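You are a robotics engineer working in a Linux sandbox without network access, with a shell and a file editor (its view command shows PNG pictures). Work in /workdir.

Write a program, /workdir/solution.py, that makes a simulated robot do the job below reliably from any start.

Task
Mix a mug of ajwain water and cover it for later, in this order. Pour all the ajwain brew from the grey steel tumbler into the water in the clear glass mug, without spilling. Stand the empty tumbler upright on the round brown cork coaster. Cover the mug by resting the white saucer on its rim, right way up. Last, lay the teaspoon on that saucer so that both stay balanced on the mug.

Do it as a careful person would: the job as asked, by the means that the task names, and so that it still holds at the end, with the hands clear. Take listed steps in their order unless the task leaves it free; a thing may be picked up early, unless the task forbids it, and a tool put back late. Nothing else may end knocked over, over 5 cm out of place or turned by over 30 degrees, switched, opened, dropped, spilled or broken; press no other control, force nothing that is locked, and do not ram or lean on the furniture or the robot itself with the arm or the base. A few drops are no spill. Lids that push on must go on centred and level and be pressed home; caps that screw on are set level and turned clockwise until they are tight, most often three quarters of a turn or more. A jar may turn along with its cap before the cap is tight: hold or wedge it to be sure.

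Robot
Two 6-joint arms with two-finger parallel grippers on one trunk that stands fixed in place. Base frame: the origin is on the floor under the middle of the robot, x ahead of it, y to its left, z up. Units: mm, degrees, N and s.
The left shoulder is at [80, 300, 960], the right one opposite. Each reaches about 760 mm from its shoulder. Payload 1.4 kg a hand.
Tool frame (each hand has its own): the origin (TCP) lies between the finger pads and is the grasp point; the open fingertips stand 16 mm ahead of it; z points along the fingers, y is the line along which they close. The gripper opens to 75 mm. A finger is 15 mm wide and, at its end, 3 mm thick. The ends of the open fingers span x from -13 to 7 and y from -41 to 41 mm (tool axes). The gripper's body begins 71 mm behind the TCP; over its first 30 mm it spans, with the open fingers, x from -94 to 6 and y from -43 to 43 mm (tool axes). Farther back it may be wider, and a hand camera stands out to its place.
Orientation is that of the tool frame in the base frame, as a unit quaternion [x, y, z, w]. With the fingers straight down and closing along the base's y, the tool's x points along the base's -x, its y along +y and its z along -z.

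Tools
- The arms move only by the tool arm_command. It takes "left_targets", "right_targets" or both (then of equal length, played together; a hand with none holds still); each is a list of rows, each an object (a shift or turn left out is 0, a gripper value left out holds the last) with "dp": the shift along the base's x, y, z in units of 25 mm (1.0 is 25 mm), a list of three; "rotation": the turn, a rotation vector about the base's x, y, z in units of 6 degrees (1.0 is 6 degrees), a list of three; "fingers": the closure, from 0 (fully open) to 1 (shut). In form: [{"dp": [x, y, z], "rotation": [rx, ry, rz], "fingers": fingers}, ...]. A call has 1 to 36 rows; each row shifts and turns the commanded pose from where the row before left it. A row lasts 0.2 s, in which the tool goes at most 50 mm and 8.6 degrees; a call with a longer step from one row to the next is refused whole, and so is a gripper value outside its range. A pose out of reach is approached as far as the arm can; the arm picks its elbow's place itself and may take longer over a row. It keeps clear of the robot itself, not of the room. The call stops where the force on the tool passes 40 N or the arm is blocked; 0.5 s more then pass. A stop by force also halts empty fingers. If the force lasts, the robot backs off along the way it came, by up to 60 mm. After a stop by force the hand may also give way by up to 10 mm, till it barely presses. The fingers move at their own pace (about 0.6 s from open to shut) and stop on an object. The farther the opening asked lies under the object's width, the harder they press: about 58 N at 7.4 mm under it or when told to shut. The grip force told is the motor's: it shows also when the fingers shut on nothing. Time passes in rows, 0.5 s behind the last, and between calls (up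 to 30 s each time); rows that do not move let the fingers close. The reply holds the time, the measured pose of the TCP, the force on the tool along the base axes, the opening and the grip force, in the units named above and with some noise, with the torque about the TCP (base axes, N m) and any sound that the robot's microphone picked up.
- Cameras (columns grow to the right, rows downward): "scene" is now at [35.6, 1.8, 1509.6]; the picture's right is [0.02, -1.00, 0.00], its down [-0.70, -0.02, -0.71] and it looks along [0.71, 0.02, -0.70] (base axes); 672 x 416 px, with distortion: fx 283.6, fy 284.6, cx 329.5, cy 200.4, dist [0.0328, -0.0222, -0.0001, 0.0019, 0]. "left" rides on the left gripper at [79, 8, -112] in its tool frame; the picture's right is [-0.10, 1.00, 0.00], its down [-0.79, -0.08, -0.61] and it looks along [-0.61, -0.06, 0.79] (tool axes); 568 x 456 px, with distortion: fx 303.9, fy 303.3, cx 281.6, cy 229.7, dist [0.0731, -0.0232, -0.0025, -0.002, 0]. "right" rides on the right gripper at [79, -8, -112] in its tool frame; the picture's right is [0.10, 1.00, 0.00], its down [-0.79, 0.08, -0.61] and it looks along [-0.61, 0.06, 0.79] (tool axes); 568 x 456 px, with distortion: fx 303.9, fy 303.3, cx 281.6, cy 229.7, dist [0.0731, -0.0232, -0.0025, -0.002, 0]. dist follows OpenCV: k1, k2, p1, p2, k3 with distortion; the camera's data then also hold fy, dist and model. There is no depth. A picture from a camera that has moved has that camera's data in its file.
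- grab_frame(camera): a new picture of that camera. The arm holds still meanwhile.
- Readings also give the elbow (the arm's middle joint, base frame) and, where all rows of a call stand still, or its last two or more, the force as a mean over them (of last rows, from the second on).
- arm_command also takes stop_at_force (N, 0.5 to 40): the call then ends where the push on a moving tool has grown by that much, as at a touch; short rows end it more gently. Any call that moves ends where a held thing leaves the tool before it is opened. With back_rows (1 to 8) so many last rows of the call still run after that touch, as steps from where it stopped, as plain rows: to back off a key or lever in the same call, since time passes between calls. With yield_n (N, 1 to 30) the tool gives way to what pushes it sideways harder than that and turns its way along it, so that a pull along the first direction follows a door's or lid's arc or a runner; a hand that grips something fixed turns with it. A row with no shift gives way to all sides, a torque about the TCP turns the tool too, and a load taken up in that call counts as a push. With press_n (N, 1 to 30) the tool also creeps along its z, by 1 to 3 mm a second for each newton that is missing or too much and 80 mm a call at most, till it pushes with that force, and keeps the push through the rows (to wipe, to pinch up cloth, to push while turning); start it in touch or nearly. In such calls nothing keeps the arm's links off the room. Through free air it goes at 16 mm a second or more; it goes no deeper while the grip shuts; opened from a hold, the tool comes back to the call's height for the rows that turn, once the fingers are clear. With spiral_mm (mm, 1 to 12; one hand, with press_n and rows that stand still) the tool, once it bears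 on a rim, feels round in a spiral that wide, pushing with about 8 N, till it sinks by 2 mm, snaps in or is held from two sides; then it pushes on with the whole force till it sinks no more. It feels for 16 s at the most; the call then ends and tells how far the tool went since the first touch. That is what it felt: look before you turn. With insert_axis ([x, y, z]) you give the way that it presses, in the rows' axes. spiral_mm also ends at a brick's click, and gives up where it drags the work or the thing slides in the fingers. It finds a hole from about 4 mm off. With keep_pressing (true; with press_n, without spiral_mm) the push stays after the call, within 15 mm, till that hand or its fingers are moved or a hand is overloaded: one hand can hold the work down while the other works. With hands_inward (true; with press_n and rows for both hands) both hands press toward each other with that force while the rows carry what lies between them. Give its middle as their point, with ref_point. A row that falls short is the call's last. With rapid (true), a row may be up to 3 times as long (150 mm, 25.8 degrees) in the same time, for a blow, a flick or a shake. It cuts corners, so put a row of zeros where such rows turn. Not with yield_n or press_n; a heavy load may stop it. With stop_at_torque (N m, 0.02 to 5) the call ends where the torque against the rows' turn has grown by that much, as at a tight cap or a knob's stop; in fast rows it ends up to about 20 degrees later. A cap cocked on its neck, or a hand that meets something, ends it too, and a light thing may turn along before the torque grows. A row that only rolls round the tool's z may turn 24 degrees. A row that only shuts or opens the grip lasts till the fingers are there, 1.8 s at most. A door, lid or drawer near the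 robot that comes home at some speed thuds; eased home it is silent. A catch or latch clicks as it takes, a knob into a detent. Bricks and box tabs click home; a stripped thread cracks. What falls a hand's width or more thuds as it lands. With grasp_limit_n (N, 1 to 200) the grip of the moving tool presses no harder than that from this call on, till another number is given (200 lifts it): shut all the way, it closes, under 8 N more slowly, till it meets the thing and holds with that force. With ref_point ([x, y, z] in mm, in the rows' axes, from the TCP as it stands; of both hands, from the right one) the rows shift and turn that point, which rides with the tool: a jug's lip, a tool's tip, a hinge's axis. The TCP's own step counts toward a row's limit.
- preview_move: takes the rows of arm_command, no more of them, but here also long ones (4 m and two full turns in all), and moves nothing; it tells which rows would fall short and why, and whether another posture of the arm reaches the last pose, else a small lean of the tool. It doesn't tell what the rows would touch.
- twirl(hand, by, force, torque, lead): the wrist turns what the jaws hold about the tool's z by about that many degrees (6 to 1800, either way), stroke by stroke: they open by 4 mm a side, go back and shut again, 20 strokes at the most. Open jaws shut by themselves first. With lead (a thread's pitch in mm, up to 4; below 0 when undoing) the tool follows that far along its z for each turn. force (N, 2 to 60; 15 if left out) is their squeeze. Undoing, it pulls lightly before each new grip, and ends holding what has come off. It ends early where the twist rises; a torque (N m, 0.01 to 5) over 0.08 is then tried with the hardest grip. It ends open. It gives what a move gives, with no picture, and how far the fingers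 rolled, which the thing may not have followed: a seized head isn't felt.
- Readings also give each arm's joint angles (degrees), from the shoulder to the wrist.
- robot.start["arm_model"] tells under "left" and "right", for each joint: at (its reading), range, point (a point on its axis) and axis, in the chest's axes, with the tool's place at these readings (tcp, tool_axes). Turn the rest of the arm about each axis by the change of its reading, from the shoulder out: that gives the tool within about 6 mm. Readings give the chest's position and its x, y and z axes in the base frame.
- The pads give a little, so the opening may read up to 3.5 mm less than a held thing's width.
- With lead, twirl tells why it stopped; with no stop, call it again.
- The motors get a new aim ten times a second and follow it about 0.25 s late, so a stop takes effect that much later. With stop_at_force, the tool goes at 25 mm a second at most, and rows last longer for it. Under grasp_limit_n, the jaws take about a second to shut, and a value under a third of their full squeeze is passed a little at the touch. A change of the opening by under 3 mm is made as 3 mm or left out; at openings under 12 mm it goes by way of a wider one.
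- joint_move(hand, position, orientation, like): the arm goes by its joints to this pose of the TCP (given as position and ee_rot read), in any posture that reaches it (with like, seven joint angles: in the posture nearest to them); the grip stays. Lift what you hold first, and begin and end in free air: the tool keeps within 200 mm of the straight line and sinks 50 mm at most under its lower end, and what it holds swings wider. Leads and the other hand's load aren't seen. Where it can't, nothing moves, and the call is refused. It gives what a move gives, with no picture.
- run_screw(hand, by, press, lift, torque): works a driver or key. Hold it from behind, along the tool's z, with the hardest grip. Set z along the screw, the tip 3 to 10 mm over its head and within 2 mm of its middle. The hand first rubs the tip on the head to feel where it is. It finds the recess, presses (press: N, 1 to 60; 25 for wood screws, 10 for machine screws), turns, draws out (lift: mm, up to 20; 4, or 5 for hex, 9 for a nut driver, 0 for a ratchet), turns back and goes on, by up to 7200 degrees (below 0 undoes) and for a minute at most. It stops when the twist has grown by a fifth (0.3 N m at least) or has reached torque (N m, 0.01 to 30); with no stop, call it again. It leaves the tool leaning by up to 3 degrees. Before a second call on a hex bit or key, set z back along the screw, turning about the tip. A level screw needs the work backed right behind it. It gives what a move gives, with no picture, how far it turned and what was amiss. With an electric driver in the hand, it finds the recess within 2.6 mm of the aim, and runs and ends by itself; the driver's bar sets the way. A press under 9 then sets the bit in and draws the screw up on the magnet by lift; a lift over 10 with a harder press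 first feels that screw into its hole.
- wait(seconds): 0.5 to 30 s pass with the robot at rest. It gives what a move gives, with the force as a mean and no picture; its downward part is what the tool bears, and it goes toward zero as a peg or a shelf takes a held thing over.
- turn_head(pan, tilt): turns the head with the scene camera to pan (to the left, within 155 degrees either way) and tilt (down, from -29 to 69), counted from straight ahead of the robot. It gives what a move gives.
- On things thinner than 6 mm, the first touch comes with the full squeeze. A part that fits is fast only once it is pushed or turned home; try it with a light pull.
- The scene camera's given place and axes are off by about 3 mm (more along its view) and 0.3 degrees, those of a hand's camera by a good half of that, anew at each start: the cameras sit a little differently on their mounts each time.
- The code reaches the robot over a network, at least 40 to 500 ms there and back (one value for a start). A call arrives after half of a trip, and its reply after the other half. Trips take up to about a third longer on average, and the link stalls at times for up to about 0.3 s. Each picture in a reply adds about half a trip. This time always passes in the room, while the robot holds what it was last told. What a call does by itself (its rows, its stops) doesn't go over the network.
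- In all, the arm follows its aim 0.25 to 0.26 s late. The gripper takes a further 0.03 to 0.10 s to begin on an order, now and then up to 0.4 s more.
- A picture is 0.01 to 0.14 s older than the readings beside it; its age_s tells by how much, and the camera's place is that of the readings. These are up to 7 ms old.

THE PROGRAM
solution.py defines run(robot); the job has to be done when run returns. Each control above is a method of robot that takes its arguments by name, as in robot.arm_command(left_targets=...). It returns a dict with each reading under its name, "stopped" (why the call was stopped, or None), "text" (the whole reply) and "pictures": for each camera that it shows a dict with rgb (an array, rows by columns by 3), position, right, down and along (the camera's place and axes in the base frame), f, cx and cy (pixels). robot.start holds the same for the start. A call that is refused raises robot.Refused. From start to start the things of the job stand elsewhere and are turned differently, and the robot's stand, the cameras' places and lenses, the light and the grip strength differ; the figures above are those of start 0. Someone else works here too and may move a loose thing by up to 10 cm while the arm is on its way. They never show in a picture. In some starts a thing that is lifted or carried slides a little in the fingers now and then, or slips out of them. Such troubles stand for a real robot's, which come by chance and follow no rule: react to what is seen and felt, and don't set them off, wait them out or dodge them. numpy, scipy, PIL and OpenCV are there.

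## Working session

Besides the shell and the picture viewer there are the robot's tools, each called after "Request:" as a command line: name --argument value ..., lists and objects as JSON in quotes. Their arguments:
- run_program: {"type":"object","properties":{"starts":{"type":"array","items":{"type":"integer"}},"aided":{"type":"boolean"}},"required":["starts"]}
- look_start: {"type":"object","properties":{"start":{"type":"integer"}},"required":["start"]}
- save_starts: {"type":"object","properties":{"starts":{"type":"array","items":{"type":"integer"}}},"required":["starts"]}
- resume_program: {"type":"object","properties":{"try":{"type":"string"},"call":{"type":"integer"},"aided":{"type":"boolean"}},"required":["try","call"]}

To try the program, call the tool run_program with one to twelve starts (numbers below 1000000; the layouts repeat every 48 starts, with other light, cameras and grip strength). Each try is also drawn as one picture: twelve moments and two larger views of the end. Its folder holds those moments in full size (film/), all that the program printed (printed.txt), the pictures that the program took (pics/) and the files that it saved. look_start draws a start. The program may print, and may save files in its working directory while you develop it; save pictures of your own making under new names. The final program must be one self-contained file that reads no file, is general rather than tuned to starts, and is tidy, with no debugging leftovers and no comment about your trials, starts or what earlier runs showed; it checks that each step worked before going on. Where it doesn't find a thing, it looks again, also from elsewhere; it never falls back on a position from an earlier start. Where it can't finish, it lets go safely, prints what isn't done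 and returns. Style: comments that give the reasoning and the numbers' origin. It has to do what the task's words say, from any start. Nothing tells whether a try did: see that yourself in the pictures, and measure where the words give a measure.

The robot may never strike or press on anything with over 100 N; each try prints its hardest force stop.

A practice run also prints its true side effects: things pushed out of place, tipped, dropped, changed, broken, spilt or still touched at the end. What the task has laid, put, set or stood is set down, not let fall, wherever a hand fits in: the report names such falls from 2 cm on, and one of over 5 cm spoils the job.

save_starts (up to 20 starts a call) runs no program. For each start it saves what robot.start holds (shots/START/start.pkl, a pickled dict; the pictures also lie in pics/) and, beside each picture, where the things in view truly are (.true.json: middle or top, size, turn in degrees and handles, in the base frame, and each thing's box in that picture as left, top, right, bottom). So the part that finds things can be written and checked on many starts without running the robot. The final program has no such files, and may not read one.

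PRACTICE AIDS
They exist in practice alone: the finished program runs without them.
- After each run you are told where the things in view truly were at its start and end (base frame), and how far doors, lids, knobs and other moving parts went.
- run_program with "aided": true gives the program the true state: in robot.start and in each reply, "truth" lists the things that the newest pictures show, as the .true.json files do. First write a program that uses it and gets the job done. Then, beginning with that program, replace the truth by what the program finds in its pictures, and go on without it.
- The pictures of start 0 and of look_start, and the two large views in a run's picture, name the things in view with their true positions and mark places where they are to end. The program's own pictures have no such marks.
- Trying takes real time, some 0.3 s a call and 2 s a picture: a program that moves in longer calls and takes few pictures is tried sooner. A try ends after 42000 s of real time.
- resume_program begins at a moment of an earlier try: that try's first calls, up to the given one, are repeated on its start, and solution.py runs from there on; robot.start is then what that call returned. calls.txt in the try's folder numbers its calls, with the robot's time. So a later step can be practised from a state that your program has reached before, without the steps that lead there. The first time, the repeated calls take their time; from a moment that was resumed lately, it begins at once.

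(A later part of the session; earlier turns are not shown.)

View /workdir/dev/t.png

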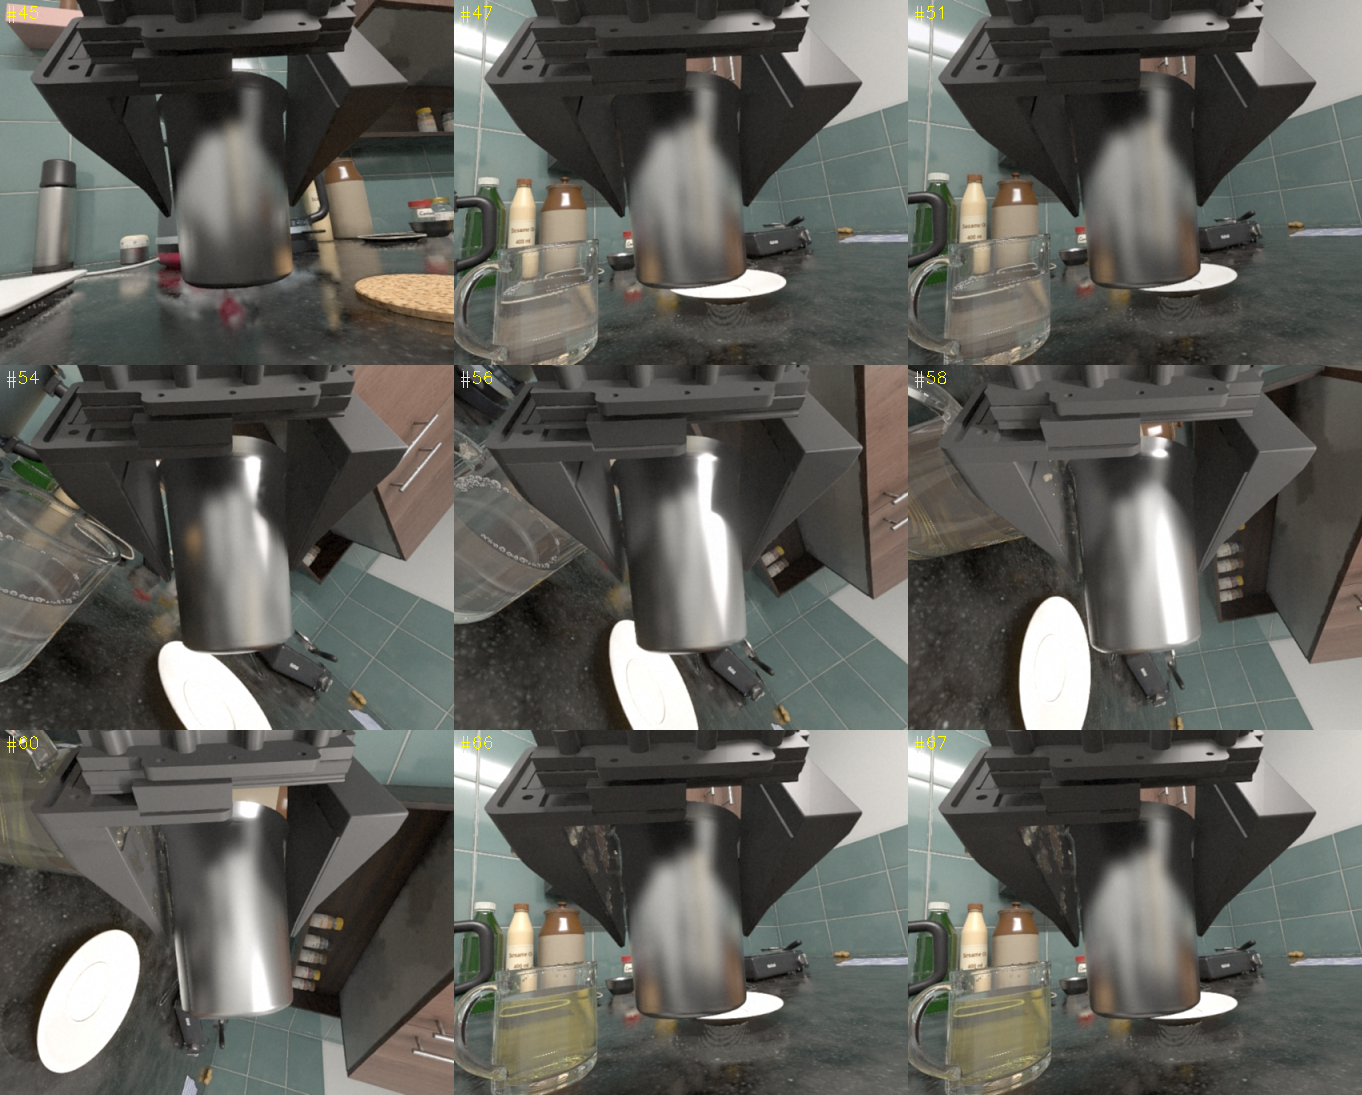

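```bash
cd /workdir && ls runs/038_start202; sed -n 1,245p src/p1.py
```

```text
calls.txt
dev.txt
film
film.png
log.pkl
pics
printed.txt
snap.pkl
solution.py
"""Pours the brew into the mug, stands the tumbler on the coaster, covers the mug and lays the teaspoon on top.

The arms' readings are off by millimetres and degrees, and the cameras give no depth. So one filter (World)
fits the things' known outlines in every picture, and estimates from that both where the things are and how
the arms truly stand. Arm moves a hand to true poses, clear of everything. Job weighs every hand and grip
against the arms' reach, and looks before and after each move that matters.

The gripper's sizes, the limits of a row and the cameras' errors are those of the robot's description. The
things' sizes and looks, the worktop's height and the hand's outline are measured in calibrated pictures, and
the joints' friction and softness on the arm. Costs only rank choices: 1 is about a millimetre off the ideal.
"""
import collections
import contextlib
import copy
import itertools

import cv2
import numpy as np
from scipy.spatial import KDTree
from scipy.spatial.transform import Rotation

# Units: mm, degrees, N. Poses are 4x4 matrices; most helpers take whole stacks of them.
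COUNTER = 910.0                        # height of the worktop
SIDES = {"left": 1, "right": -1}       # sign of each shoulder's y
OPEN = 75.0                            # the gripper's full opening


class Trouble(Exception):
    """A step cannot be carried out, or did not work."""


# ---------------------------------------------------------------- geometry

def shift(x=0.0, y=0.0, z=0.0):
    x, y, z = np.broadcast_arrays(x, y, z)
    pose = np.broadcast_to(np.eye(4), x.shape + (4, 4)).copy()
    pose[..., :3, 3] = np.stack([x, y, z], -1)
    return pose


def turn(axis, degrees):
    i, j = {"x": (1, 2), "y": (2, 0), "z": (0, 1)}[axis]
    angle = np.radians(degrees)
    pose = shift(0 * angle)
    pose[..., i, i] = pose[..., j, j] = np.cos(angle)
    pose[..., j, i], pose[..., i, j] = np.sin(angle), -np.sin(angle)
    return pose


def nudge(step):
    """The pose that is a shift (first three numbers) and a rotation vector (last three)."""
    step = np.asarray(step, float)
    pose = shift(step[..., 0], step[..., 1], step[..., 2])
    pose[..., :3, :3] = Rotation.from_rotvec(step[..., 3:6], degrees=True).as_matrix()
    return pose


def step_of(pose):
    """The inverse of nudge."""
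    return np.concatenate([place(pose), Rotation.from_matrix(pose[..., :3, :3]).as_rotvec(degrees=True)], -1)


def inverse(pose):
    return np.linalg.inv(pose)


def carry(pose, points):
    return np.asarray(points, float) @ np.swapaxes(pose[..., :3, :3], -1, -2) + pose[..., None, :3, 3]


def place(pose):
    return pose[..., :3, 3]


def lean(pose):
    """Angle of the pose's z axis from the vertical."""
    return np.degrees(np.arccos(np.clip(pose[..., 2, 2], -1, 1)))


def bearing(vector):
    return np.degrees(np.arctan2(vector[..., 1], vector[..., 0]))


def wrap(degrees):
    return (degrees + 180) % 360 - 180


def length(vector):
    return np.linalg.norm(vector, axis=-1)


def grid(*axes):
    """Every combination of the given values, as one flat array for each axis."""
    return [a.ravel().astype(float) for a in np.meshgrid(*axes, indexing="ij")]


def arc(radius, height, start=-180, end=180, count=48):
    angle = np.radians(start + (end - start) * (np.arange(count) + 0.5) / count)
    return np.column_stack([radius * np.cos(angle), radius * np.sin(angle), np.full(count, float(height))])


def aim(heading, pitch, roll=0.0):
    """Tool orientation: fingers along the heading, pitched below the horizontal. At roll 0 they
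    close sideways and the hand camera hangs underneath."""
    return turn("z", heading) @ turn("y", pitch) @ turn("x", roll) @ turn("y", 90.0)


def read_pose(reply, hand):
    pose = shift(*reply[hand + "_position"])
    pose[:3, :3] = Rotation.from_quat(reply[hand + "_ee_rot"]).as_matrix()
    return pose


class Picture:
    """One frame with its lens. The pose is the one given with it, errors included."""

    def __init__(self, camera, data):
        self.camera = camera
        self.rgb = cv2.GaussianBlur(np.asarray(data["rgb"], np.float32), (0, 0), 0.7)
        self.pose = shift(*data["position"])
        axes = np.column_stack([data["right"], data["down"], data["along"]])
        self.pose[:3, :3] = Rotation.from_matrix(axes).as_matrix()
        self.focal = np.array([data["f"], data["fy"]], float)
        self.centre = np.array([data["cx"], data["cy"]], float)
        self.dist = np.array(data["dist"], float)
        self.size = np.array(self.rgb.shape[1::-1])
        self.log = log = np.log(self.rgb + 10)       # logarithms: the same contrast in any light
        edginess = cv2.GaussianBlur(np.hypot(*np.gradient(log, axis=(0, 1))).max(2), (0, 0), 0.8)
        self.channels = np.dstack([log.mean(2), log[..., 0] - log[..., 2], edginess])

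    def contrast(self, kind, inner, outer):
        """The step across a thing's edge between pairs of pixels; a clear one is about 1 or more."""
        if kind.endswith("side"):                    # may be lighter or darker than what is behind it
            return 1.5 * length(sample(self.log, inner) - sample(self.log, outer))
        if kind in ("saucer", "coaster"):            # white, and orange
            return (sample(self.rgb, inner) - sample(self.rgb, outer)) @ (
                [0.0033] * 3 if kind == "saucer" else [0.02, 0, -0.02])
        return (sample(self.log, inner) - sample(self.log, outer)).mean(-1) * (2 if kind == "tumbler" else 3)

    def pixels(self, points):
        """Where points, given in the camera's own frame, show. Those behind it land far outside."""
        depth = np.maximum(points[..., 2], 1.0)
        x, y = points[..., 0] / depth, points[..., 1] / depth
        k1, k2, p1, p2, k3 = self.dist
        r2 = np.minimum(x * x + y * y, 2.5)          # the lens polynomial only holds in the picture
        gain = 1 + r2 * (k1 + r2 * (k2 + r2 * k3))
        bent = [x * gain + 2 * p1 * x * y + p2 * (r2 + 2 * x * x), y * gain + 2 * p2 * x * y + p1 * (r2 + 2 * y * y)]
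        return np.stack(bent, -1) * self.focal + self.centre

    def inside(self, pixels, border=3):
        return ((pixels > border) & (pixels < self.size - 1 - border)).all(-1)


def sample(image, pixels):
    """The image's values at any array of pixel places, interpolated."""
    flat = pixels.reshape(-1, 2).astype(np.float32)
    rows = np.pad(flat, ((0, 1024 - len(flat) % 1024), (0, 0))).reshape(-1, 1024, 2)   # remap wants a 2-D map
    values = cv2.remap(image, rows, None, cv2.INTER_LINEAR, borderMode=cv2.BORDER_REPLICATE)
    return values.reshape((-1,) + image.shape[2:])[:len(flat)].reshape(pixels.shape[:-1] + image.shape[2:])


# ---------------------------------------------------------------- kinematics

class Chain:
    """One arm in closed form. A posture is six angles: the heading of the arm's plane, the pitch of
    the upper arm, the bends of the elbow and of the wrist in that plane, the wrist's yaw and roll."""

    def __init__(self, model, chest):
        real = [0, 1, 3, 4, 5, 6]                    # the list of seven holds one dummy joint
        points = np.array(model["point"])[real] + chest
        axes = np.array(model["axis"])[real]
        tool = shift(*(np.array(model["tcp"]) + chest))
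        tool[:3, :3] = Rotation.from_matrix(np.array(model["tool_axes"]).T).as_matrix()
        wrist = points[5] + axes[5] * ((points[4] - points[5]) @ axes[5])    # where the last two axes cross
        self.base = np.r_[points[0, :2], points[1, 2]]
        self.links = [length(a - b) for a, b in itertools.pairwise([self.base, *points[1:4], wrist])]
        self.flange = shift(*-carry(inverse(tool), [wrist])[0])
        posture = self.solve(tool)[0]
        frames = self.frames(posture)
        sense = np.sign([axis @ frame[:3, k] for axis, frame, k in zip(axes, frames, (2, 1, 1, 1, 2, 0))])
        ends = posture[:, None] + sense[:, None] * (np.array(model["range"])[real] - np.array(model["at"])[real, None])
        self.low, self.high = ends.min(1), ends.max(1)
        self.low[2] = 16.0     # a straighter elbow is all but singular, and would add only 5 mm of reach

    def frames(self, posture):
        """The frames after each of the six joints, and the tool's."""
        angle = np.moveaxis(posture, -1, 0)
        frames = [shift(*self.base) @ turn("z", angle[0])]
        for link, axis, value in zip(self.links + [0.0], "yyyzx", angle[1:]):
            frames.append(frames[-1] @ shift(link) @ turn(axis, value))
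        return frames + [frames[-1] @ turn("y", 90.0) @ self.flange]

    def solve(self, tool, least_bend=0.0):
        """The elbow-up posture nearest to a tool pose, and how far the arm is too short for it."""
        wrist = tool @ inverse(self.flange)
        offset = place(wrist) - self.base
        heading = bearing(offset)
        m = turn("z", -heading) @ wrist @ turn("y", -90.0)
        pitch = np.arctan2(-m[..., 2, 0], m[..., 0, 0])
        yaw = np.arcsin(np.clip(m[..., 1, 0], -1, 1))
        roll = np.arctan2(-m[..., 1, 2], m[..., 1, 1])
        shoulder, upper, fore, last = self.links
        out = length(offset[..., :2]) - shoulder - last * np.cos(pitch)
        up = offset[..., 2] + last * np.sin(pitch)
        span = np.hypot(out, up)
        straightest = np.cos(np.radians(least_bend))
        elbow = np.arccos(np.clip((span ** 2 - upper ** 2 - fore ** 2) / (2 * upper * fore), -1, straightest))
        short = np.maximum(span - np.sqrt(upper ** 2 + fore ** 2 + 2 * upper * fore * straightest), 0)
        lift = -np.arctan2(up, out) - np.arctan2(fore * np.sin(elbow), upper + fore * np.cos(elbow))
        angles = np.degrees(np.stack([lift, elbow, pitch - lift - elbow, yaw, roll], -1))
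        return np.concatenate([heading[..., None], wrap(angles)], -1), short

    def slack(self, posture):
        """Degrees left to the nearest joint limit."""
        return np.minimum(posture - self.low, self.high - posture).min(-1)

    def bend(self, posture, error, load):
        """What the joints truly stand beyond their readings: a zero error each (error[:6]), and sag
        under the weight's torque (error[6:10], degrees per N m, for the joints that carry it)."""
        frames = self.frames(posture)
        joints = [place(f) for f in frames]
        hand = place(frames[6] @ shift(-44, 0, -100))
        # Rough weights of upper arm, forearm, wrist and hand; the sag rates take up their errors.
        weights = [((joints[1] + joints[2]) / 2, 14), ((joints[2] + joints[3]) / 2, 10), (joints[4], 8),
                   (hand, 7), (joints[6], load)]
        bend = error[..., :6] + 0 * posture
        for joint, axis in ((1, 1), (2, 1), (3, 1), (4, 2)):
            lever = sum(newtons * (point - joints[joint]) for point, newtons in weights[joint - 1:]) / 1000
            about = frames[joint][..., :3, axis]
            torque = lever[..., 0] * about[..., 1] - lever[..., 1] * about[..., 0]
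            bend[..., joint] += error[..., 5 + joint] * torque
        return bend

    def footing(self, error):
        """How the arm's mount is shifted (error[10:13]) and tipped (error[13:15])."""
        return shift(*self.base) @ nudge(error[..., 10:16] * [1, 1, 1, 1, 1, 0]) @ shift(*-self.base)

    def true_pose(self, posture, error, load):
        return self.footing(error) @ self.frames(posture + self.bend(posture, error, load))[-1]

    def true_posture(self, tool, error, load):
        """The readings at which the tool truly has this pose, and their slack (below 0: no such)."""
        posture, short = self.solve(inverse(self.footing(error)) @ tool, self.low[2])
        posture = posture - self.bend(posture, error, load)
        return posture, np.where(short > 0, -short, self.slack(posture))
```

```bash
cd /workdir && cat src/p3.py; sed -n 248,328p src/p4.py
```

```text
# ---------------------------------------------------------------- moving an arm

def mesh(*counts):
    """Weights that turn the eight corners of a block into a lattice of points through it."""
    weights = np.ones((1, 1))
    for count in counts:
        share = np.linspace(0, 1, count)
        weights = np.kron(weights, np.column_stack([1 - share, share]))
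    return weights


def between(first, last, count):
    """Poses on the straight way from one to another, turning evenly."""
    step = step_of(inverse(first) @ last)
    return first @ nudge(np.linspace(0, 1, count)[:, None] * step)


def strides(poses):
    """The length of each step of a path; a degree counts as 4 mm."""
    steps = step_of(inverse(poses[:-1]) @ poses[1:])
    return np.maximum(length(steps[:, :3]), 4 * length(steps[:, 3:]))


class Arm:
    """Moves one arm to true poses: past its joints' errors and friction, and clear of the things."""

    STICTION = np.array([0.25, 0.7, 0.75, 0.65, 0.3, 0.3])     # how far a joint's aim must lead it
    SOFTNESS = np.array([0.72, 0.72, 0.72, 5.7, 5.7, 5.7])     # degrees that a joint gives per N m
    LATTICE = mesh(4, 4, 3)
    # The saucer's thin rim would pass between the lattice's points, and on the mug a touch knocks it off.
    KEEP_OUT = {"saucer": [(0, 85, -15, 20)]}

    def __init__(self, robot, world, hand):
        self.robot, self.world, self.hand = robot, world, hand
        self.chain = world.chain[hand]
        self.command = None                          # rows are steps from this pose
        self.bearing = np.zeros(6)                   # the part of its lead that holds up the load
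        self.headroom = -2.0                         # least gap to the worktop: the blocks are a little large
        self.sync()

    @property
    def posture(self):
        return self.world.posture[self.hand]

    @property
    def pose(self):
        return self.world.tool(self.hand)

    @property
    def opening(self):
        return self.world.opening[self.hand]

    @property
    def held(self):
        return next((name for name, holder in self.world.holder.items() if holder == self.hand), None)

    def heading(self, pose):
        """The direction from the shoulder to a pose."""
        return bearing(place(pose) - self.chain.base)

    def solve(self, poses):
        return self.chain.true_posture(poses, self.world.part(self.hand), self.world.load[self.hand])

    def poses(self, postures):
        return self.chain.true_pose(postures, self.world.part(self.hand), self.world.load[self.hand])

    def droop(self, posture):
        """How far the held thing's weight pulls the joints from their aim."""
        if not self.held:
            return np.zeros(6)
        frames = np.array(self.chain.frames(posture))
        middle = place(frames[6] @ self.world.grip(self.held) @ shift(0, 0, 0.4 * HEIGHT[self.held]))
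        axes = frames[range(6), :3, [2, 1, 1, 1, 2, 0]]
        torques = np.cross(middle - place(frames[:6]), [0, 0, -self.world.load[self.hand] / 1000])
        return self.SOFTNESS * (torques * axes).sum(1)

    def lead(self):
        """How far the joints' aim lies beyond them, other than for the load."""
        return self.chain.solve(self.command)[0] - self.posture - self.bearing

    def sync(self):
        """A move on the spot, which makes the robot agree on the commanded pose."""
        self.command = self.chain.frames(self.posture + self.bearing)[-1]
        with contextlib.suppress(self.robot.Refused):
            self.world.read(self.robot.joint_move(
                hand=self.hand, position=place(self.command).tolist(), like=self.world.joints[self.hand],
                orientation=Rotation.from_matrix(self.command[:3, :3]).as_quat().tolist()))

    def check_aim(self):
        """In free air, a lead beyond what friction explains means that the robot holds another aim."""
        if not self.held and np.abs(self.lead()).max() > 2.5:
            self.sync()

    def send(self, rows, **options):
        try:
            reply = self.robot.arm_command(**{self.hand + "_targets": rows}, **options)
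        except self.robot.Refused as refusal:
            self.sync()
            raise Trouble(f"the {self.hand} arm refused a move ({refusal})") from None
        self.world.read(reply)
        if reply["stopped"]:                         # the rest of the rows was not played
            self.command, self.bearing = read_pose(reply, self.hand), np.zeros(6)
        name = self.held
        shut = name == "tumbler" and self.opening < LEAST_WIDTH[name]
        if shut or name and "left the tool" in (reply["stopped"] or ""):
            self.world.release(name)
            raise Trouble(f"the {name} slipped out of the fingers")
        if reply["stopped"]:
            raise Trouble(f"the {self.hand} arm was stopped ({reply['stopped']})")

    def fingers(self, opening, **options):
        self.send([{"fingers": 1 - opening / OPEN}] * 2, **options)

    def follow(self, path, pace):
        """Runs along postures at up to pace mm a row, easing in and out. A joint sticks until its aim
        leads it by a certain angle, so that lead is added in the direction in which it is to go."""
        path = np.vstack([self.posture, np.clip(path, self.chain.low, self.chain.high)])
        along = np.r_[0, np.cumsum(strides(self.chain.frames(path)[-1]) + 1e-6)]
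        calls = int(along[-1] / (20 * pace)) + 1
        for start, end in itertools.pairwise(np.linspace(0, along[-1], calls + 1)):
            count = int(1.6 * (end - start) / pace) + 2
            stations = start + (end - start) * (1 - np.cos(np.linspace(0, np.pi, count + 1))) / 2
            postures = np.column_stack([np.interp(stations, along, joint) for joint in path.T])
            lead = self.lead()
            low, high = np.minimum(lead, -self.STICTION), np.maximum(lead, self.STICTION)
            rows = []
            for before, posture in itertools.pairwise(postures):
                lead = np.clip(lead + 4 * self.STICTION * (posture - before), low, high)   # reversed over half a degree
                self.bearing = -self.droop(posture)
                step = step_of(inverse(self.command) @ self.chain.frames(posture + lead + self.bearing)[-1])
                step /= max(1, length(step[:3]) / 48, length(step[3:]) / 8.4)    # a row's limits; the next catches up
                dp, rotation = step.reshape(2, 3) @ self.command[:3, :3].T
                rows.append({"dp": (dp / 25).tolist(), "rotation": (rotation / 6).tolist()})
                self.command = self.command @ nudge(step)
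            self.send(rows + [{"dp": [0, 0, 0]}])

    def line(self, pose, pace=8):
        self.follow(self.solve(between(self.pose, pose, 12))[0][1:], pace)

    def settle(self, pose, within):
        """Works off what friction has left of the way to a pose, as far as the joints' limits allow."""
        goal = np.clip(self.solve(pose)[0], self.chain.low, self.chain.high)
        for _ in range(5):
            if strides(self.poses(np.stack([self.posture, goal])))[0] < within:
                break
            self.follow(goal, 8)

    # ------------------------------------------------------------ keeping clear

    def other_arm(self):
        """Points that fill the other arm and what it holds, ready for asking distances."""
        world, hand = self.world, "right" if self.hand == "left" else "left"
        points = [(mesh(6, 4, 4) @ world.body(hand, world.posture[hand], world.opening[hand])).reshape(-1, 3)]
        points += [carry(world.pose(name), hull(name)) for name in world.anchor if world.holder[name] == hand]
        return KDTree(np.vstack(points))

    def gaps(self, postures, other_arm=None, opening=None, grip=None, skip=()):
        """For each posture, how far the arm with what it holds is from the worktop (first), from where
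        the mug's handle may be (second), and from each thing and the other arm."""
        world = self.world
        corners = world.body(self.hand, postures, self.opening if opening is None else opening)
        points = (self.LATTICE @ corners).reshape(len(postures), -1, 3)
        name, in_hand = grip or (self.held, self.held and world.grip(self.held))
        if name:
            points = np.concatenate([points, carry(self.poses(postures) @ in_hand, hull(name))], 1)
        far = np.full(points.shape[:2], 100.0)
        gaps = [np.where(points[..., 0] > 280, points[..., 2] - COUNTER, far),     # the worktop begins farther out
                world.gap("mug", points, [(0, 70, 0, 78)]) if "mug" in world.anchor else far,
                other_arm.query(points[:, ::5], distance_upper_bound=150)[0] - 50 if other_arm else far]
        gaps += [world.gap(other, points, self.KEEP_OUT.get(other)) for other in world.anchor
                 if other not in (name, *skip)]
        return np.stack([gap.min(1) for gap in gaps], 1)

    def travel(self, pose, pace=30):
        """Goes to a pose, if need be by way of points above and behind both ends."""
        ends = np.stack([self.pose, pose])
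        goal, slack = self.solve(pose)
        if slack < -3:
            raise Trouble(f"the {self.hand} arm does not reach that far")
        other_arm = self.other_arm()
        end_gaps = self.gaps(np.stack([self.posture, goal]), other_arm)

        def leg(first, last, margin, nearest):
            """The postures between two poses, or None if the way is not clear."""
            poses = between(first, last, int(strides(np.stack([first, last]))[0] / 15) + 2)
            postures, slack = self.solve(poses)
            if not self.held:                        # only what is held must stay level
                postures, slack = np.linspace(postures[0], postures[-1], len(poses)), slack[[0, -1]]
            if slack.min() < -4 or place(poses)[:, 0].min() < nearest:
                return None
            # Close to its ends a way may be as tight as they are.
            away = length(place(self.poses(postures))[:, None] - place(ends))
            need = np.minimum(margin, (end_gaps + 0.01 * margin * away[..., None] - 2).min(1))
            return postures if (self.gaps(postures, other_arm) > need).all() else None

        def detour(pair):
            return strides(np.stack([ends[0], pair[0][0], pair[1][0], ends[1]])).sum()

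        back, up = grid([0, 25, 50, 110, 200], [0, 40, 90, 140, 190])
        # What is carried stays well over the worktop if it can, so that it would not fall to the floor.
        over_worktop = min(*place(ends)[:, 0], 480) - 35
        demands = [(25, over_worktop), (12, over_worktop)] if self.held else []
        for demand in demands + [(25, -np.inf), (12, -np.inf), (3, -np.inf)]:
            ways = []
            for end in ends:
                heading = np.radians(self.heading(end))
                vias = shift(-back * np.cos(heading), -back * np.sin(heading), up) @ end
                ways.append([(via, postures) for via in vias if (postures := leg(end, via, *demand)) is not None])
            for (first, out), (last, back_in) in sorted(itertools.product(*ways), key=detour):
                across = leg(first, last, *demand)
                if across is not None:
                    self.check_aim()
                    self.follow(np.vstack([out, across, back_in[::-1]]), pace)
                    return self.check_aim()
        raise Trouble(f"no free way for the {self.hand} arm")

    def best(self, poses, cost, room=30, extra=None, **how):
        """The cheapest of many sequences of poses that the arm can follow clear of the things: its cost
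        (infinite if there is none) and index. Too little room, or a joint near its limit, adds to the cost."""
        postures, slack = self.solve(poses)
        slack = slack.min(1)
        cost = np.where(slack > 0.3, cost + 2 * np.maximum(10 - slack, 0) + 0.1 * np.maximum(40 - slack, 0), np.inf)
        winner, lowest = None, np.inf
        for index in np.argsort(cost):
            if cost[index] >= lowest:
                break
            gaps = self.gaps(postures[index], **how)
            total = cost[index] + 3 * max(room - gaps[:, 1:].min(), 0) + 15 * max(3 - gaps[:, 1].min(), 0)
            total += extra(poses[index]) if extra else 0
            if gaps[:, 0].min() > self.headroom and gaps[:, 2:].min() > 0.15 * room and total < lowest:
                winner, lowest = index, total
        return lowest, winner
        heading = turn("z", arm.heading(saucer))
        down = heading @ shift(-short) @ turn("z", yaw) @ shift(along) @ turn("y", tip)
        # Down until handle or bowl meets the dish. The other end then has a little way to fall.
        x = np.arange(-72, 70, 4)
        underside = carry(down, place(shift(x, 0, np.interp(x, [-72, -45, 5, 48, 70], [1, 3, 11, 0, 6]))))
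        over = underside[..., 2] - np.interp(length(underside[..., :2]), *DISH)
        fall = over[:, x > 25].min(1) - over.min(1) + (over[:, x < 0].min(1) - over.min(1)) / 2
        cost = short / 2 + np.abs(along + 10) / 3 + (length(place(down)) / 4) ** 2 + 1.5 * fall
        down = saucer @ shift(0, 0, 4.5 - over.min(1)) @ down       # just short of it: a push would tip the saucer
        start = saucer @ heading @ shift(-15, 0, 22) @ inverse(saucer @ heading) @ down
        return np.stack([start, down], 1), cost, dict(room=10, opening=20, skip=["saucer", "mug"])

    def aside(self, name, taker=None, grip=None):
        """Goals on the worktop between the arms, from where the taker can pick the thing with that grip."""
        x, y, yaw, tip = grid([500, 530, 560], np.arange(-210, 211, 30), np.arange(0, 360, 15), [0, 6, 12, 18, 23])
        down = shift(x, y, COUNTER) @ turn("z", yaw)
        cost = (x - 500) / 10 + np.abs(y) / 15 + 4 * tip
        if taker:
            alike = 5 if name == "teaspoon" else 120     # a round thing is the same whichever way it is turned
            cost += np.repeat([self.plan_pick(taker, name, grip, pose)[0] for pose in down[::alike]], alike)
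        down = leaning(name, down, tip)
        return lambda arm: (np.stack([shift(0, 0, 25) @ down, down], 1), cost, dict(room=40, opening=JAWS[name]))

    # ------------------------------------------------------------ planning

    def plan_pick(self, arm, name, grip, pose):
        """The cost of taking a thing from a pose with this grip, and the tool's best way in."""
        if name == "teaspoon":                       # only right along it: taken askew, it tips onto its edge
            tools, cost = (at(pose) @ turn("z", bearing(pose[:3, 0])) @ grip)[None], np.zeros(1)
        else:
            swing = np.arange(-90.0, 91, 5)
            tools, cost = pose @ turn("z", arm.heading(pose) - bearing(pose[:3, 0]) + swing) @ grip, np.abs(swing) / 6
        ways = np.vstack([np.stack([tools @ approach, tools], 1) for approach in APPROACHES[name]])
        cost = np.concatenate([cost + 12 * rank for rank in range(len(APPROACHES[name]))])
        cost, index = arm.best(ways, cost, opening=JAWS[name], skip=[name])
        return cost, None if index is None else ways[index]

    def plan_goal(self, arm, name, grip, goals):
        """The cost of the best of the goals with this grip, and that goal."""
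        poses, costs, how = goals(arm)
        if arm.held == name:                         # of goals that are alike, it keeps to the one at hand
            away = step_of(inverse(arm.pose) @ poses[:, 0] @ grip)
            costs = costs - np.maximum(60 - length(away[:, :3]) - 4 * length(away[:, 3:]), 0) / 4
        cost, index = arm.best(poses @ grip, costs, grip=(name, inverse(grip)), **how)
        return cost, None if index is None else poses[index]

    def plan_held(self, arm, goals):
        cost, goal = self.plan_goal(arm, arm.held, inverse(self.world.grip(arm.held)), goals)
        return cost, arm, goal

    def holds(self, name, goals):
        """Each arm and grip with the cost of taking the thing to the goals with it, the best first."""
        options = [(poor + self.plan_goal(arm, name, grip, goals)[0], arm, grip)
                   for arm in self.arms.values() for grip, poor in grips(name)]
        return sorted(options, key=lambda option: option[0])

    def choose(self, name, holds, later=None):
        """The best of these holds when the cost of getting it, and of a later goal, is counted in."""
        best = np.inf, None, None
        for cost, arm, grip in holds:
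            if cost < best[0]:
                cost += self.plan_pick(arm, name, grip, self.world.pose(name))[0]
                cost += 20 * self.misses[arm.hand, grip.tobytes()]
                if later:
                    cost += min(self.plan_goal(arm, name, grip, later)[0], RELAY)
                if cost < best[0]:
                    best = cost, arm, grip
        return best

    def fetch(self, name, goals, later=None):
        """Gets a thing into a hand that can take it to the goals, if need be by setting it down for a
        new grip. Gives that arm and the best goal."""
        for _ in range(TRIES):
            holder = self.arms.get(self.world.holder[name])
            if holder:
                cost, arm, way = self.plan_held(holder, goals)
                print("fetch", name, cost, 0, False)  # DEV
                if cost < RELAY:
                    return arm, way
            holds = self.holds(name, goals)
            ideal = holds[0][0]
```

```bash
cd /workdir && cat src/p2.py
```

```text
# ---------------------------------------------------------------- what things look like

# Each thing's frame stands on its foot; the teaspoon's x runs from handle to bowl. For keeping clear
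# and for what hides what, a thing is a few upright drums: (place along x, radius, bottom, top).
DRUMS = {
    "saucer": [(0, 75, 13, 20), (0, 50, 0, 13)],
    "coaster": [(0, 50, 0, 6)],
    "tumbler": [(0, 38, 40, 93), (0, 30, 0, 40)],
    "mug": [(0, 39, 0, 90)],
    "teaspoon": [(x, 12, 0, 14) for x in range(-66, 20, 17)] + [(42, 17, 0, 15), (58, 17, 0, 15)],
}
HEIGHT = {name: drums[0][3] for name, drums in DRUMS.items()}
DISH = [30, 75, 76], [5, 19, -50]                     # radii and heights of the saucer's upper side
SEATS = {"coaster": (45, 6), "mug": (35, 89), "saucer": (75, 10)}     # radius and level of what each can bear
GREY, WARMTH, EDGINESS = range(3)                     # the channels of a Picture


def hull(name):
    """Points that enclose a thing."""
    return np.vstack([arc(radius, z, count=16) + [x, 0, 0] for x, radius, bottom, top in DRUMS[name]
                      for z in np.linspace(bottom, top, 2 + top // 40)])


def walls(radius, low, high, count, x=0.0):
    return np.array([[x, side * radius, z] for side in (1, -1) for z in np.linspace(low, high, count)])


def spoon_bowl(half_length, half_width):
    return arc(1, 8, count=12) * [half_length, half_width, 1] + [50, 0, 0]


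def spoon_handle(beside):
    """Both edges of the handle, which narrows and arches up toward the bowl, or lines beside them."""
    x = np.linspace(-68, 18, 12)
    y, z = np.interp(x, [-68, 5], [4.4, 2]) + beside, np.interp(x, [-68, -45, 5], [3, 5, 13])
    return np.vstack([np.column_stack([x, side * y, z]) for side in (1, -1)])


# What tells each thing from the dark worktop: (weight, channel, full contrast, points, points, ...).
# The first points must outshine the others, one by one. For round things x points away from the eye.
PROBES = {
    "saucer": [(0.6, GREY, 1.0, arc(69, 18, count=20), arc(82, 19, count=20)),
               (0.4, GREY, 1.0, arc(30, 6, count=10), arc(88, 19, count=10))],
    "coaster": [(0.5, WARMTH, 0.35, arc(44, 6, count=20), arc(57, 4, count=20)),
                (0.3, GREY, 0.8, arc(44, 6, count=20), arc(57, 4, count=20)),
                (0.2, WARMTH, 0.35, arc(20, 6, count=8), arc(62, 4, count=8))],
    # The steel wall mirrors the worktop, but the flared lip shines: broad beyond, as a thin line in front.
    "tumbler": [(0.3, GREY, 0.7, arc(35.5, 91, -90, 90, 12), arc(25, 91, -90, 90, 12)),
                (0.2, GREY, 0.5, arc(35.5, 91, -90, 90, 12), arc(46, 91, -90, 90, 12)),
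                (0.5, GREY, 0.5, *[arc(radius, 93, 90, 270, 12) for radius in (36, 27, 45)])],
    # Glass and water are a shade lighter than the worktop, most of all at the thick foot.
    "mug": [(0.4, GREY, 0.5, arc(34, 4, 100, 260, 12), arc(45, 0, 100, 260, 12)),
            (0.3, GREY, 0.4, walls(35, 12, 75, 5), walls(45, 12, 75, 5)),
            (0.2, GREY, 0.4, arc(18, 25, count=10), arc(70, 25, count=10)),
            (0.1, GREY, 0.15, arc(37, 90, -80, 80, 10), arc(47, 90, -80, 80, 10))],
    # The bowl always mirrors something bright; the handle may be light or dark, but has edges.
    "teaspoon": [(0.4, GREY, 0.7, spoon_bowl(11, 7), spoon_bowl(34, 24), spoon_bowl(-34, -24)),
                 (0.15, EDGINESS, 0.08, spoon_bowl(20, 13), spoon_bowl(36, 28), spoon_bowl(-36, -28)),
                 (0.45, EDGINESS, 0.05, spoon_handle(0), spoon_handle(11), spoon_handle(11) * [1, -1, 1])],
    "handle": [(1.0, EDGINESS, 0.05, spoon_handle(0), spoon_handle(11), spoon_handle(11) * [1, -1, 1])],
    "bright spot": [(1.0, GREY, 0.8, arc(7, 8, count=12), arc(30, 5, count=12), arc(-30, 5, count=12))],
}
# The least score of a thing in plain view. Other things in a kitchen stay below it or fail the outline.
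LEAST_SCORE = {"saucer": 0.7, "coaster": 0.5, "tumbler": 0.45, "mug": 0.62, "teaspoon": 0.62}


def looks(name, eye):
    """How a thing's edges show from a place in its frame: from low down, they do not stand against the worktop."""
    low = name != "saucer" and eye[2] - HEIGHT[name] < 0.25 * length(eye[:2])
    return name + " side" * int(low)


def outline(kind, eye):
    """The edges of a round thing that show from a place in its frame: points, outward, along."""
    def ring(radius, height, start=-180, end=180, count=72):
        return (arc(radius, height, start, end, count), arc(1, 0, start, end, count),
                arc(1, 0, start + 90, end + 90, count))

    def sides(low_radius, high_radius):
        """Where the sight lines graze the wall."""
        radius = np.tile(np.linspace(low_radius, high_radius, 16), 2)
        grazed = np.arcsin(radius / max(length(eye[:2]), 45))
        points = walls(1, 6, 82, 16)
        points[:, 0], points[:, 1] = -radius * np.sin(grazed), points[:, 1] * radius * np.cos(grazed)
        return points, walls(1, 0, 0, 16), walls(0, 1, 1, 16)

    def rim(radius, height, near):
        """The near or the far part of a ring."""
        return ring(radius, height, 100, 260, 20) if near else ring(radius, height, -80, 80, 20)

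    if kind == "saucer":
        edges = [ring(74.9, 18.8)]
    elif kind == "coaster":
        edges = [ring(49.7, 5.7, -90, 90, 36), ring(49.7, 1.0, 90, 270, 36)]
    elif kind == "coaster side":
        edges = [ring(49.7, 5.7)]
    elif kind == "tumbler":
        edges = [ring(38.0, 93.0)]
    elif kind == "tumbler side":
        edges = [rim(26.5, 0.2, eye[2] > 0), rim(37.5, 93.3, eye[2] < 93), sides(28.2, 33.1)]
    else:
        edges = [ring(38.0, 1.5, 105, 255, 30), rim(38.8, 89.5, eye[2] < 90), sides(38.5, 38.5)]
    return [carry(turn("z", bearing(-eye)), np.vstack(part)) for part in zip(*edges)]


def blocks(opening, side):
    """The hand as six-sided blocks in the tool frame, each given by its corners."""
    def block(*faces):
        return [[x, y, z] for xs, ys, z in faces for x in xs for y in ys]

    parts = [block(((-94, 6), (-50, 50), -62), ((-94, 6), (-50, 50), -101)),                     # body
             block(((-80, -8), (-36, 36), -101), ((-80, -8), (-36, 36), -200)),                  # wrist
             block(*[((0, x), (8 * side - 13, 8 * side + 13), z) for x, z in ((92, -106), (108, -134))])]   # camera
    for sign in (1, -1):                             # a finger is a wedge that flares at its root
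        tip, waist, root = [((x, 7), sign * (opening / 2 + np.array([0, thick])), z)
                            for x, thick, z in ((-6, 3, 16), (-50, 19, -48), (-94, 25, -70))]
        parts += [block(tip, waist), block(waist, root)]
    return np.array(parts, float)


# ---------------------------------------------------------------- where everything is

class World:
    """One Kalman filter over all that is unknown: the errors of both arms and of the scene camera,
    and the pose of each thing. Every picture refines them together, by the outlines that it shows."""

    ARM_MEAN = [0] * 6 + [0.04, 0.15, 0.15, 0.8] + [0, 0, 0, 0, -0.5] + [0] * 6
    # Joint zeros, sag rates, mount shift and tilt (see Chain), then the hand camera's seat.
    ARM_SPREAD = [1, 1.2, 1.8, 3, 2, 3, 0.02, 0.07, 0.15, 0.25, 14, 7, 7, 0.6, 0.6] + [1.7] * 3 + [0.18] * 3
    SCENE_SPREAD = [3, 3, 5, 0.3, 0.3, 0.3]
    PLAY = [0.5] * 3 + [0.12] * 3                    # what the arm model leaves unexplained in one picture

    def __init__(self, start):
        names = ["scene", "play", *DRUMS]
        self.slots = {"left": np.arange(21), "right": np.arange(21, 42), "blur": np.array([42])}
        self.slots.update({name: 43 + 6 * k + np.arange(6) for k, name in enumerate(names)})
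        size = 43 + 6 * len(names)
        self.state, self.cov = np.zeros(size), np.zeros((size, size))
        self.reset("scene", self.SCENE_SPREAD)
        self.chain, self.posture, self.joints, self.opening, self.load, self.seat = {}, {}, {}, {}, {}, {}
        for hand in SIDES:
            self.reset(hand, self.ARM_SPREAD, self.ARM_MEAN)
            self.chain[hand] = Chain(start["arm_model"][hand], np.array(start["chest position"]))
            self.seat[hand] = inverse(read_pose(start, hand)) @ Picture(hand, start["pictures"][hand]).pose
            self.load[hand] = 0.0
        self.last_opening = OPEN                     # when a held thing was last looked at
        self.anchor, self.holder = {}, {}            # a known thing's pose, in the room or in its holder
        self.read(start)

    def read(self, reply):
        for hand in SIDES:
            if hand + "_position" in reply:
                self.posture[hand] = self.chain[hand].solve(read_pose(reply, hand))[0]
                self.joints[hand], self.opening[hand] = reply[hand + "_joint angles"], reply[hand + "_grip_width"]

    def reset(self, key, spread, mean=0.0):
        slots = self.slots[key]
        self.state[slots] = mean
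        self.cov[slots] = self.cov[:, slots] = 0
        self.cov[slots, slots] = np.square(spread)

    def put(self, name, pose, spread, holder=None):
        """Takes a thing to be at this pose in the room; from now on it rides with its holder. The
        spread is along and about the holder's axes, or else its own."""
        self.anchor[name] = inverse(self.tool(holder)) @ pose if holder else pose
        self.holder[name] = holder
        if holder:
            self.last_opening = self.opening[holder]
        self.reset(name, spread)

    def part(self, key, state=None):
        return (self.state if state is None else state)[..., self.slots[key]]

    def tool(self, hand, state=None):
        return self.chain[hand].true_pose(self.posture[hand], self.part(hand, state), self.load[hand])

    def grip(self, name, state=None):
        """A held thing's pose in the tool frame."""
        return nudge(self.part(name, state)) @ self.anchor[name]

    def pose(self, name, state=None):
        if self.holder[name]:
            return self.tool(self.holder[name], state) @ self.grip(name, state)
        return self.anchor[name] @ nudge(self.part(name, state))

    def offset(self, name, base):
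        """How far one thing stands beside another, along x and y."""
        return (place(self.pose(name)) - place(self.pose(base)))[:2]

    def release(self, name):
        """Takes a thing that has left the hand to rest on whatever is right under it."""
        pose = self.pose(name)
        levels = [place(self.pose(base))[2] + height for base, (radius, height) in SEATS.items()
                  if base != name and length(self.offset(name, base)) < radius]
        self.load[self.holder[name]] = 0.0
        self.stand(name, shift(*place(pose)[:2], max([COUNTER, *levels])) @ turn("z", bearing(pose[:3, 0])))

    def stand(self, name, pose):
        """Takes a thing to rest at about this pose. Only up on the mug can it be out of level."""
        self.put(name, pose, [5, 5, 1, 3, 3, 0] if place(pose)[2] > COUNTER + 20 else [5, 5, 0.3, 0.1, 0.1, 0])

    def eye(self, picture, state=None):
        if picture.camera == "scene":
            return picture.pose @ nudge(self.part("scene", state))
        seat = self.seat[picture.camera] @ nudge(self.part(picture.camera, state)[..., 15:])
        return self.tool(picture.camera, state) @ seat @ nudge(self.part("play", state))

    def body(self, hand, posture, opening):
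        """Corners of the blocks of a hand and its arm, for one posture or a stack of them."""
        chain, error = self.chain[hand], self.part(hand)
        frames = chain.frames(posture + chain.bend(posture, error, self.load[hand]))
        links = [[[x, y, z] for x in (0, span) for y in (-33, 33) for z in (-33, 33)] for span in chain.links[1:]]
        parts = [(frames[6], block) for block in blocks(opening, SIDES[hand])] + list(zip(frames[1:4], links))
        return np.stack([carry(chain.footing(error) @ frame, block) for frame, block in parts], -3)

    def gap(self, name, points, drums=None):
        """How far points are from a thing."""
        local = carry(inverse(self.pose(name)), points)
        gaps = []
        for x, radius, bottom, top in drums or DRUMS[name]:
            out = np.hypot(local[..., 0] - x, local[..., 1]) - radius
            up = np.maximum(local[..., 2] - top, bottom - local[..., 2])
            gaps.append(np.hypot(np.maximum(out, 0), np.maximum(up, 0)) + np.minimum(np.maximum(out, up), 0))
        return np.min(gaps, 0)

    # ------------------------------------------------------------ pictures

    def develop(self, camera, data):
        """A picture, with the part of it marked that the arms leave free."""
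        picture = Picture(camera, data)
        self.reset("play", self.PLAY)
        picture.free = np.ones(picture.rgb.shape[:2], np.uint8)
        to_camera = inverse(self.eye(picture))
        for hand in SIDES:
            for corners in carry(to_camera, self.body(hand, self.posture[hand], self.opening[hand])):
                if corners[:, 2].min() > 5:
                    cv2.fillConvexPoly(picture.free, cv2.convexHull(picture.pixels(corners).astype(np.int32)), 0)
        doubt = 13 if camera == "scene" else 3       # a hand's own fingers show just where they are expected
        picture.free = cv2.erode(picture.free, np.ones((doubt, doubt))).astype(np.float32)
        return picture

    def visible(self, picture, name, points):
        """Which points in the room show in the picture, unhidden by arms and other things."""
        eye = self.eye(picture)
        pixels = picture.pixels(carry(inverse(eye), points))
        shows = picture.inside(pixels, 6) & (sample(picture.free, pixels) > 0.5)
        sight = place(eye) - points
        reach = np.minimum(np.arange(8, 300, 8)[:, None], length(sight)) / length(sight)
        for other in self.anchor:
            if other not in (name, "teaspoon"):      # that is too thin to hide anything
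                shows &= self.gap(other, points + reach[..., None] * sight).min(0) > 0
        return shows

    def project(self, picture, name, kind, state):
        """A thing's outline in the picture: pixels, outward normals, and how the pixels move with the state."""
        states = state + 0.01 * np.vstack([np.zeros(len(state)), np.eye(len(state))])
        seen = inverse(self.eye(picture, states)) @ self.pose(name, states)
        points, outward, along = outline(kind, place(inverse(seen[0])))
        pixels = picture.pixels(carry(seen, points))
        out, tangent = (picture.pixels(carry(seen[0], points + 0.1 * way)) - pixels[0] for way in (outward, along))
        normals = tangent[:, ::-1] * [1, -1] / (length(tangent)[:, None] + 1e-9)
        normals *= np.sign((normals * out).sum(1))[:, None]
        pixels += self.part("blur", states)[..., None] * normals
        return points, pixels[0], normals, (pixels[1:] - pixels[0]) / 0.01

    def fit(self, picture, name):
        """Fits a thing's outline to the picture, and keeps what that tells if it fits well. Gives the share
        of the outline that fits; 0 if the thing is not where it should be, None if too little of it shows."""
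        least = 0.3 if self.holder[name] else 0.4
        self.reset("blur", 0.35)                     # glare widens a bright thing by a part of a pixel
        kind = looks(name, place(inverse(self.pose(name)) @ self.eye(picture)))
        points, pixels, normals, slopes = self.project(picture, name, kind, self.state)
        shows = self.visible(picture, name, carry(self.pose(name), points))
        if shows.mean() < least:
            return None

        # First the outline is tried all over the three ways in which it is most in doubt.
        rows = (slopes * normals).sum(-1).T[shows]
        variances, modes = (part[..., -3:] for part in np.linalg.eigh(rows @ self.cov @ rows.T))
        ways = (self.cov @ rows.T @ modes / np.sqrt(variances)).T
        swings = np.sqrt(2 * variances / len(rows))  # pixels that the outline moves for one spread
        width = np.clip(0.3 * length(swings), 1.5, 5)
        counts = np.minimum(np.round(4.5 * swings / width), 14)
        trials = np.column_stack(grid(*[np.arange(-count, count + 1) * 3.5 / (count + 0.3) for count in counts]))
        spots = pixels[shows] + np.tensordot(trials @ ways, slopes[:, shows], 1)
        steps = picture.contrast(kind, spots - width * normals[shows], spots + width * normals[shows])
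        state = self.state + trials[np.argmax(np.clip(steps, -0.3, 1).mean(1) - 0.004 * length(trials) ** 2)] @ ways

        # Then each point is drawn to the strongest edge across it, within a shrinking range.
        for reach in np.maximum(2.5 * width * 0.65 ** np.arange(6), 2.0):
            points, pixels, normals, slopes = self.project(picture, name, kind, state)
            shows = self.visible(picture, name, carry(self.eye(picture) @ inverse(self.eye(picture, state))
                                                      @ self.pose(name, state), points))
            offsets = np.arange(-reach, reach + 0.1, 0.25)
            spots = pixels[:, None] + normals[:, None] * offsets[:, None]
            steps = picture.contrast(kind, spots - normals[:, None], spots + normals[:, None])
            steps *= sample(picture.free, spots)     # the edge of a finger is not the thing's
            best = steps.argmax(1)
            miss = offsets[best]
            found = shows & (steps.max(1) > 0.2) & (best > 0) & (best < len(offsets) - 1)
            weights = found / (1 + (2 * miss / reach) ** 4)
            rows = (slopes * normals).sum(-1).T
            pull = self.cov @ rows.T * weights
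            damping = np.eye(len(state)) + pull @ rows
            miss_before = miss + rows @ (state - self.state)
            state = self.state + np.linalg.solve(damping, pull @ miss_before)
        if shows.mean() < least:
            return None
        moved = rows @ (state - self.state)
        surprise = (weights * moved) @ (miss_before - moved)     # the correction in spreads, squared
        share = (found & (np.abs(miss) < 1.3)).sum() / shows.sum()
        if share < 0.65 or surprise > 40:
            return 0
        self.state, self.cov = state, np.linalg.solve(damping, self.cov)
        return share

    def fit_in_hand(self, picture, name, spread):
        """Follows a held thing. If its outline fits poorly where it was, tries the ways in which it may
        have slid and swivelled between the pads."""
        hand, last, slots = self.holder[name], self.grip(name), self.slots[name]
        # The tumbler tapers, so it cannot move much while the opening stays the same.
        steady = name == "tumbler" and abs(self.opening[hand] - self.last_opening) < 0.3
        self.last_opening = self.opening[hand]
        self.cov[slots, slots] += np.square(spread) * (0.03 if steady else 1)
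        if name == "tumbler" and not steady:         # the fingers' edges squeeze its lip forward
            self.state[slots[4]] += 4
        before = copy.deepcopy(self)
        share = self.check(picture, name)
        if share is None or share > (0 if steady else 0.75):
            return
        to_beat = 0.85 if steady else share + 0.1
        x, z, swivel = grid([0, 10, -10, 20], [0, 10, -10], [0, 12, -12, 24, 36])
        for seat in shift(x, 0, z + 12) @ turn("y", swivel) @ shift(0, 0, -12) @ last:     # about the fingertips
            trial = copy.deepcopy(before)
            trial.put(name, self.tool(hand) @ seat, spread, hand)
            share = trial.fit(picture, name) or 0
            if share > to_beat:
                self.state, self.cov, self.anchor, to_beat = trial.state, trial.cov, trial.anchor, share + 0.02

    def match(self, picture, name, poses, probes, enough=1.0):
        """How well a thing would explain the picture at each of many poses, from -1 to 1. A full score
        needs this share of the probes to be in view."""
        seen = (inverse(self.eye(picture)) @ poses).astype(np.float32)
        usable = picture.free.copy()
        for other in set(self.anchor) - {name, "teaspoon"}:      # what shows another thing says nothing of this
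            if place(self.pose(other))[2] + HEIGHT[other] > place(poses)[0, 2] + 10:   # unless this lies over it
                corners = carry(inverse(self.eye(picture)) @ self.pose(other), hull(other))
                if corners[:, 2].min() > 5:
                    cv2.fillConvexPoly(usable, cv2.convexHull(picture.pixels(corners).astype(np.int32)), 0)
        image = np.dstack([picture.channels, usable])
        score = share = 0
        for weight, channel, full, inner, *outers in probes:
            pixels = picture.pixels(np.stack([carry(seen, points) for points in (inner, *outers)]))
            values = sample(image, pixels)
            usable = (values[..., 3] * picture.inside(pixels)).min(0)
            contrast = (values[0, ..., channel] - values[1:, ..., channel]) / full
            score += weight * (np.clip(contrast.min(0), -1, 1) * usable).mean(-1)
            share += weight * usable.mean(-1)
        return score / np.maximum(share, enough)

    def spoon_near(self, picture, pose):
        """The best pose of the teaspoon near a given one, and its score."""
        for size in (1.0, 0.3):
            x, y, yaw = grid(*[np.linspace(-10, 10, 9) * size] * 3)
            poses = pose @ shift(x, y) @ turn("z", yaw)
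            scores = self.match(picture, "teaspoon", poses, PROBES["teaspoon"], enough=0.65)
            good = np.maximum(scores - scores.max() + 0.04, 0)       # the peak is flat: take its middle
            pose = pose @ shift(*np.average([x, y], 1, good)) @ turn("z", np.average(yaw, 0, good))
        return pose, scores.max()

    def check(self, picture, name):
        """Like fit, for any thing."""
        if name != "teaspoon":
            return self.fit(picture, name)
        points = carry(self.pose(name), np.vstack([spoon_handle(4), spoon_bowl(28, 20)]))
        sight = place(self.eye(picture)) - place(self.pose(name))
        if (points[:, 2].mean() > COUNTER + 20 or self.holder[name] or sight[2] < 0.42 * length(sight)
                or self.visible(picture, name, points).mean() < 0.8):
            return None                              # it only stands out on the worktop, and seen from above
        # The bowl alone scores well, so the handle has to prove itself against every other way round it.
        x, y, yaw = grid([0, -4, 4], [0, -4, 4], np.arange(0, 360, 3))
        poses = self.spoon_near(picture, self.pose(name))[0] @ shift(50 + x, y) @ turn("z", yaw) @ shift(-50)
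        handles = self.match(picture, name, poses, PROBES["handle"], enough=0.6)
        pose, score = self.spoon_near(picture, poses[handles.argmax()])
        if min(score, handles.max()) < 0.58:
            return 0
        self.stand(name, pose)
        return score

    def find(self, picture, name, anywhere=False):
        """Searches for a thing about where it last was, or on all the worktop within reach."""
        x, y = grid(np.arange(328, 900, 4), np.arange(-600, 600, 4))     # from the worktop's front edge on
        near = np.hypot(x - 60, np.abs(y) - 300) < (680 if name == "teaspoon" else 830)
        if name in self.anchor:                      # others move it by 10 cm; the teaspoon's bowl is 5 cm off
            last = place(self.pose(name))
            about = length(np.column_stack([x, y]) - last[:2]) < 170
            if (name != "teaspoon" and last[2] > COUNTER + 3
                    and self.find_among(picture, name, shift(x[about], y[about], last[2]))):
                return True
            near = near if anywhere else about
        return self.find_among(picture, name, shift(x[near], y[near], COUNTER))

    def find_among(self, picture, name, spots):
        """Scores a thing at these places, and takes the best one at which its outline fits as well."""
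        poses = spots @ turn("z", bearing(place(spots) - place(self.eye(picture))))
        if name == "teaspoon":                       # try it every way round about the likeliest bowls
            bowls = np.argsort(-self.match(picture, name, poses, PROBES["bright spot"]))[:300]
            poses = (poses[bowls, None] @ turn("z", np.arange(0.0, 360, 4)) @ shift(-50)).reshape(-1, 4, 4)
        scores = self.match(picture, name, poses, PROBES[name])
        before = copy.deepcopy((self.state, self.cov, self.anchor, self.holder))
        while scores.max() > LEAST_SCORE[name]:
            best = poses[scores.argmax()]
            self.stand(name, best)
            if self.check(picture, name):
                return True
            scores[length(place(poses) - place(best)) < 40] = 0
        self.state, self.cov, self.anchor, self.holder = before
        return False

    def colours(self, picture, name, points):
        """The logarithms of red, green and blue at those points of a thing that are in view."""
        points = carry(self.pose(name), points)
        pixels = picture.pixels(carry(inverse(self.eye(picture)), points))
        return sample(picture.log, pixels)[self.visible(picture, name, points)]

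    def water_colour(self, picture):
        """The hue of the water in the mug, as two colour differences; not numbers if it is hidden."""
        colours = self.colours(picture, "mug", np.vstack([arc(22, z, count=12) for z in (25, 35, 45)]))
        return np.median(np.diff(colours), 0) if len(colours) > 8 else np.full(2, np.nan)

    def dark_share(self, picture):
        """The share of the saucer's dish that something darker than its white covers."""
        dish = np.vstack([arc(radius, np.interp(radius, *DISH), count=2 * radius) for radius in range(3, 64, 3)])
        grey = self.colours(picture, "saucer", dish).mean(1)
        return (grey < np.median(grey) - 0.12).sum() / len(dish) if len(grey) else 0.0
```

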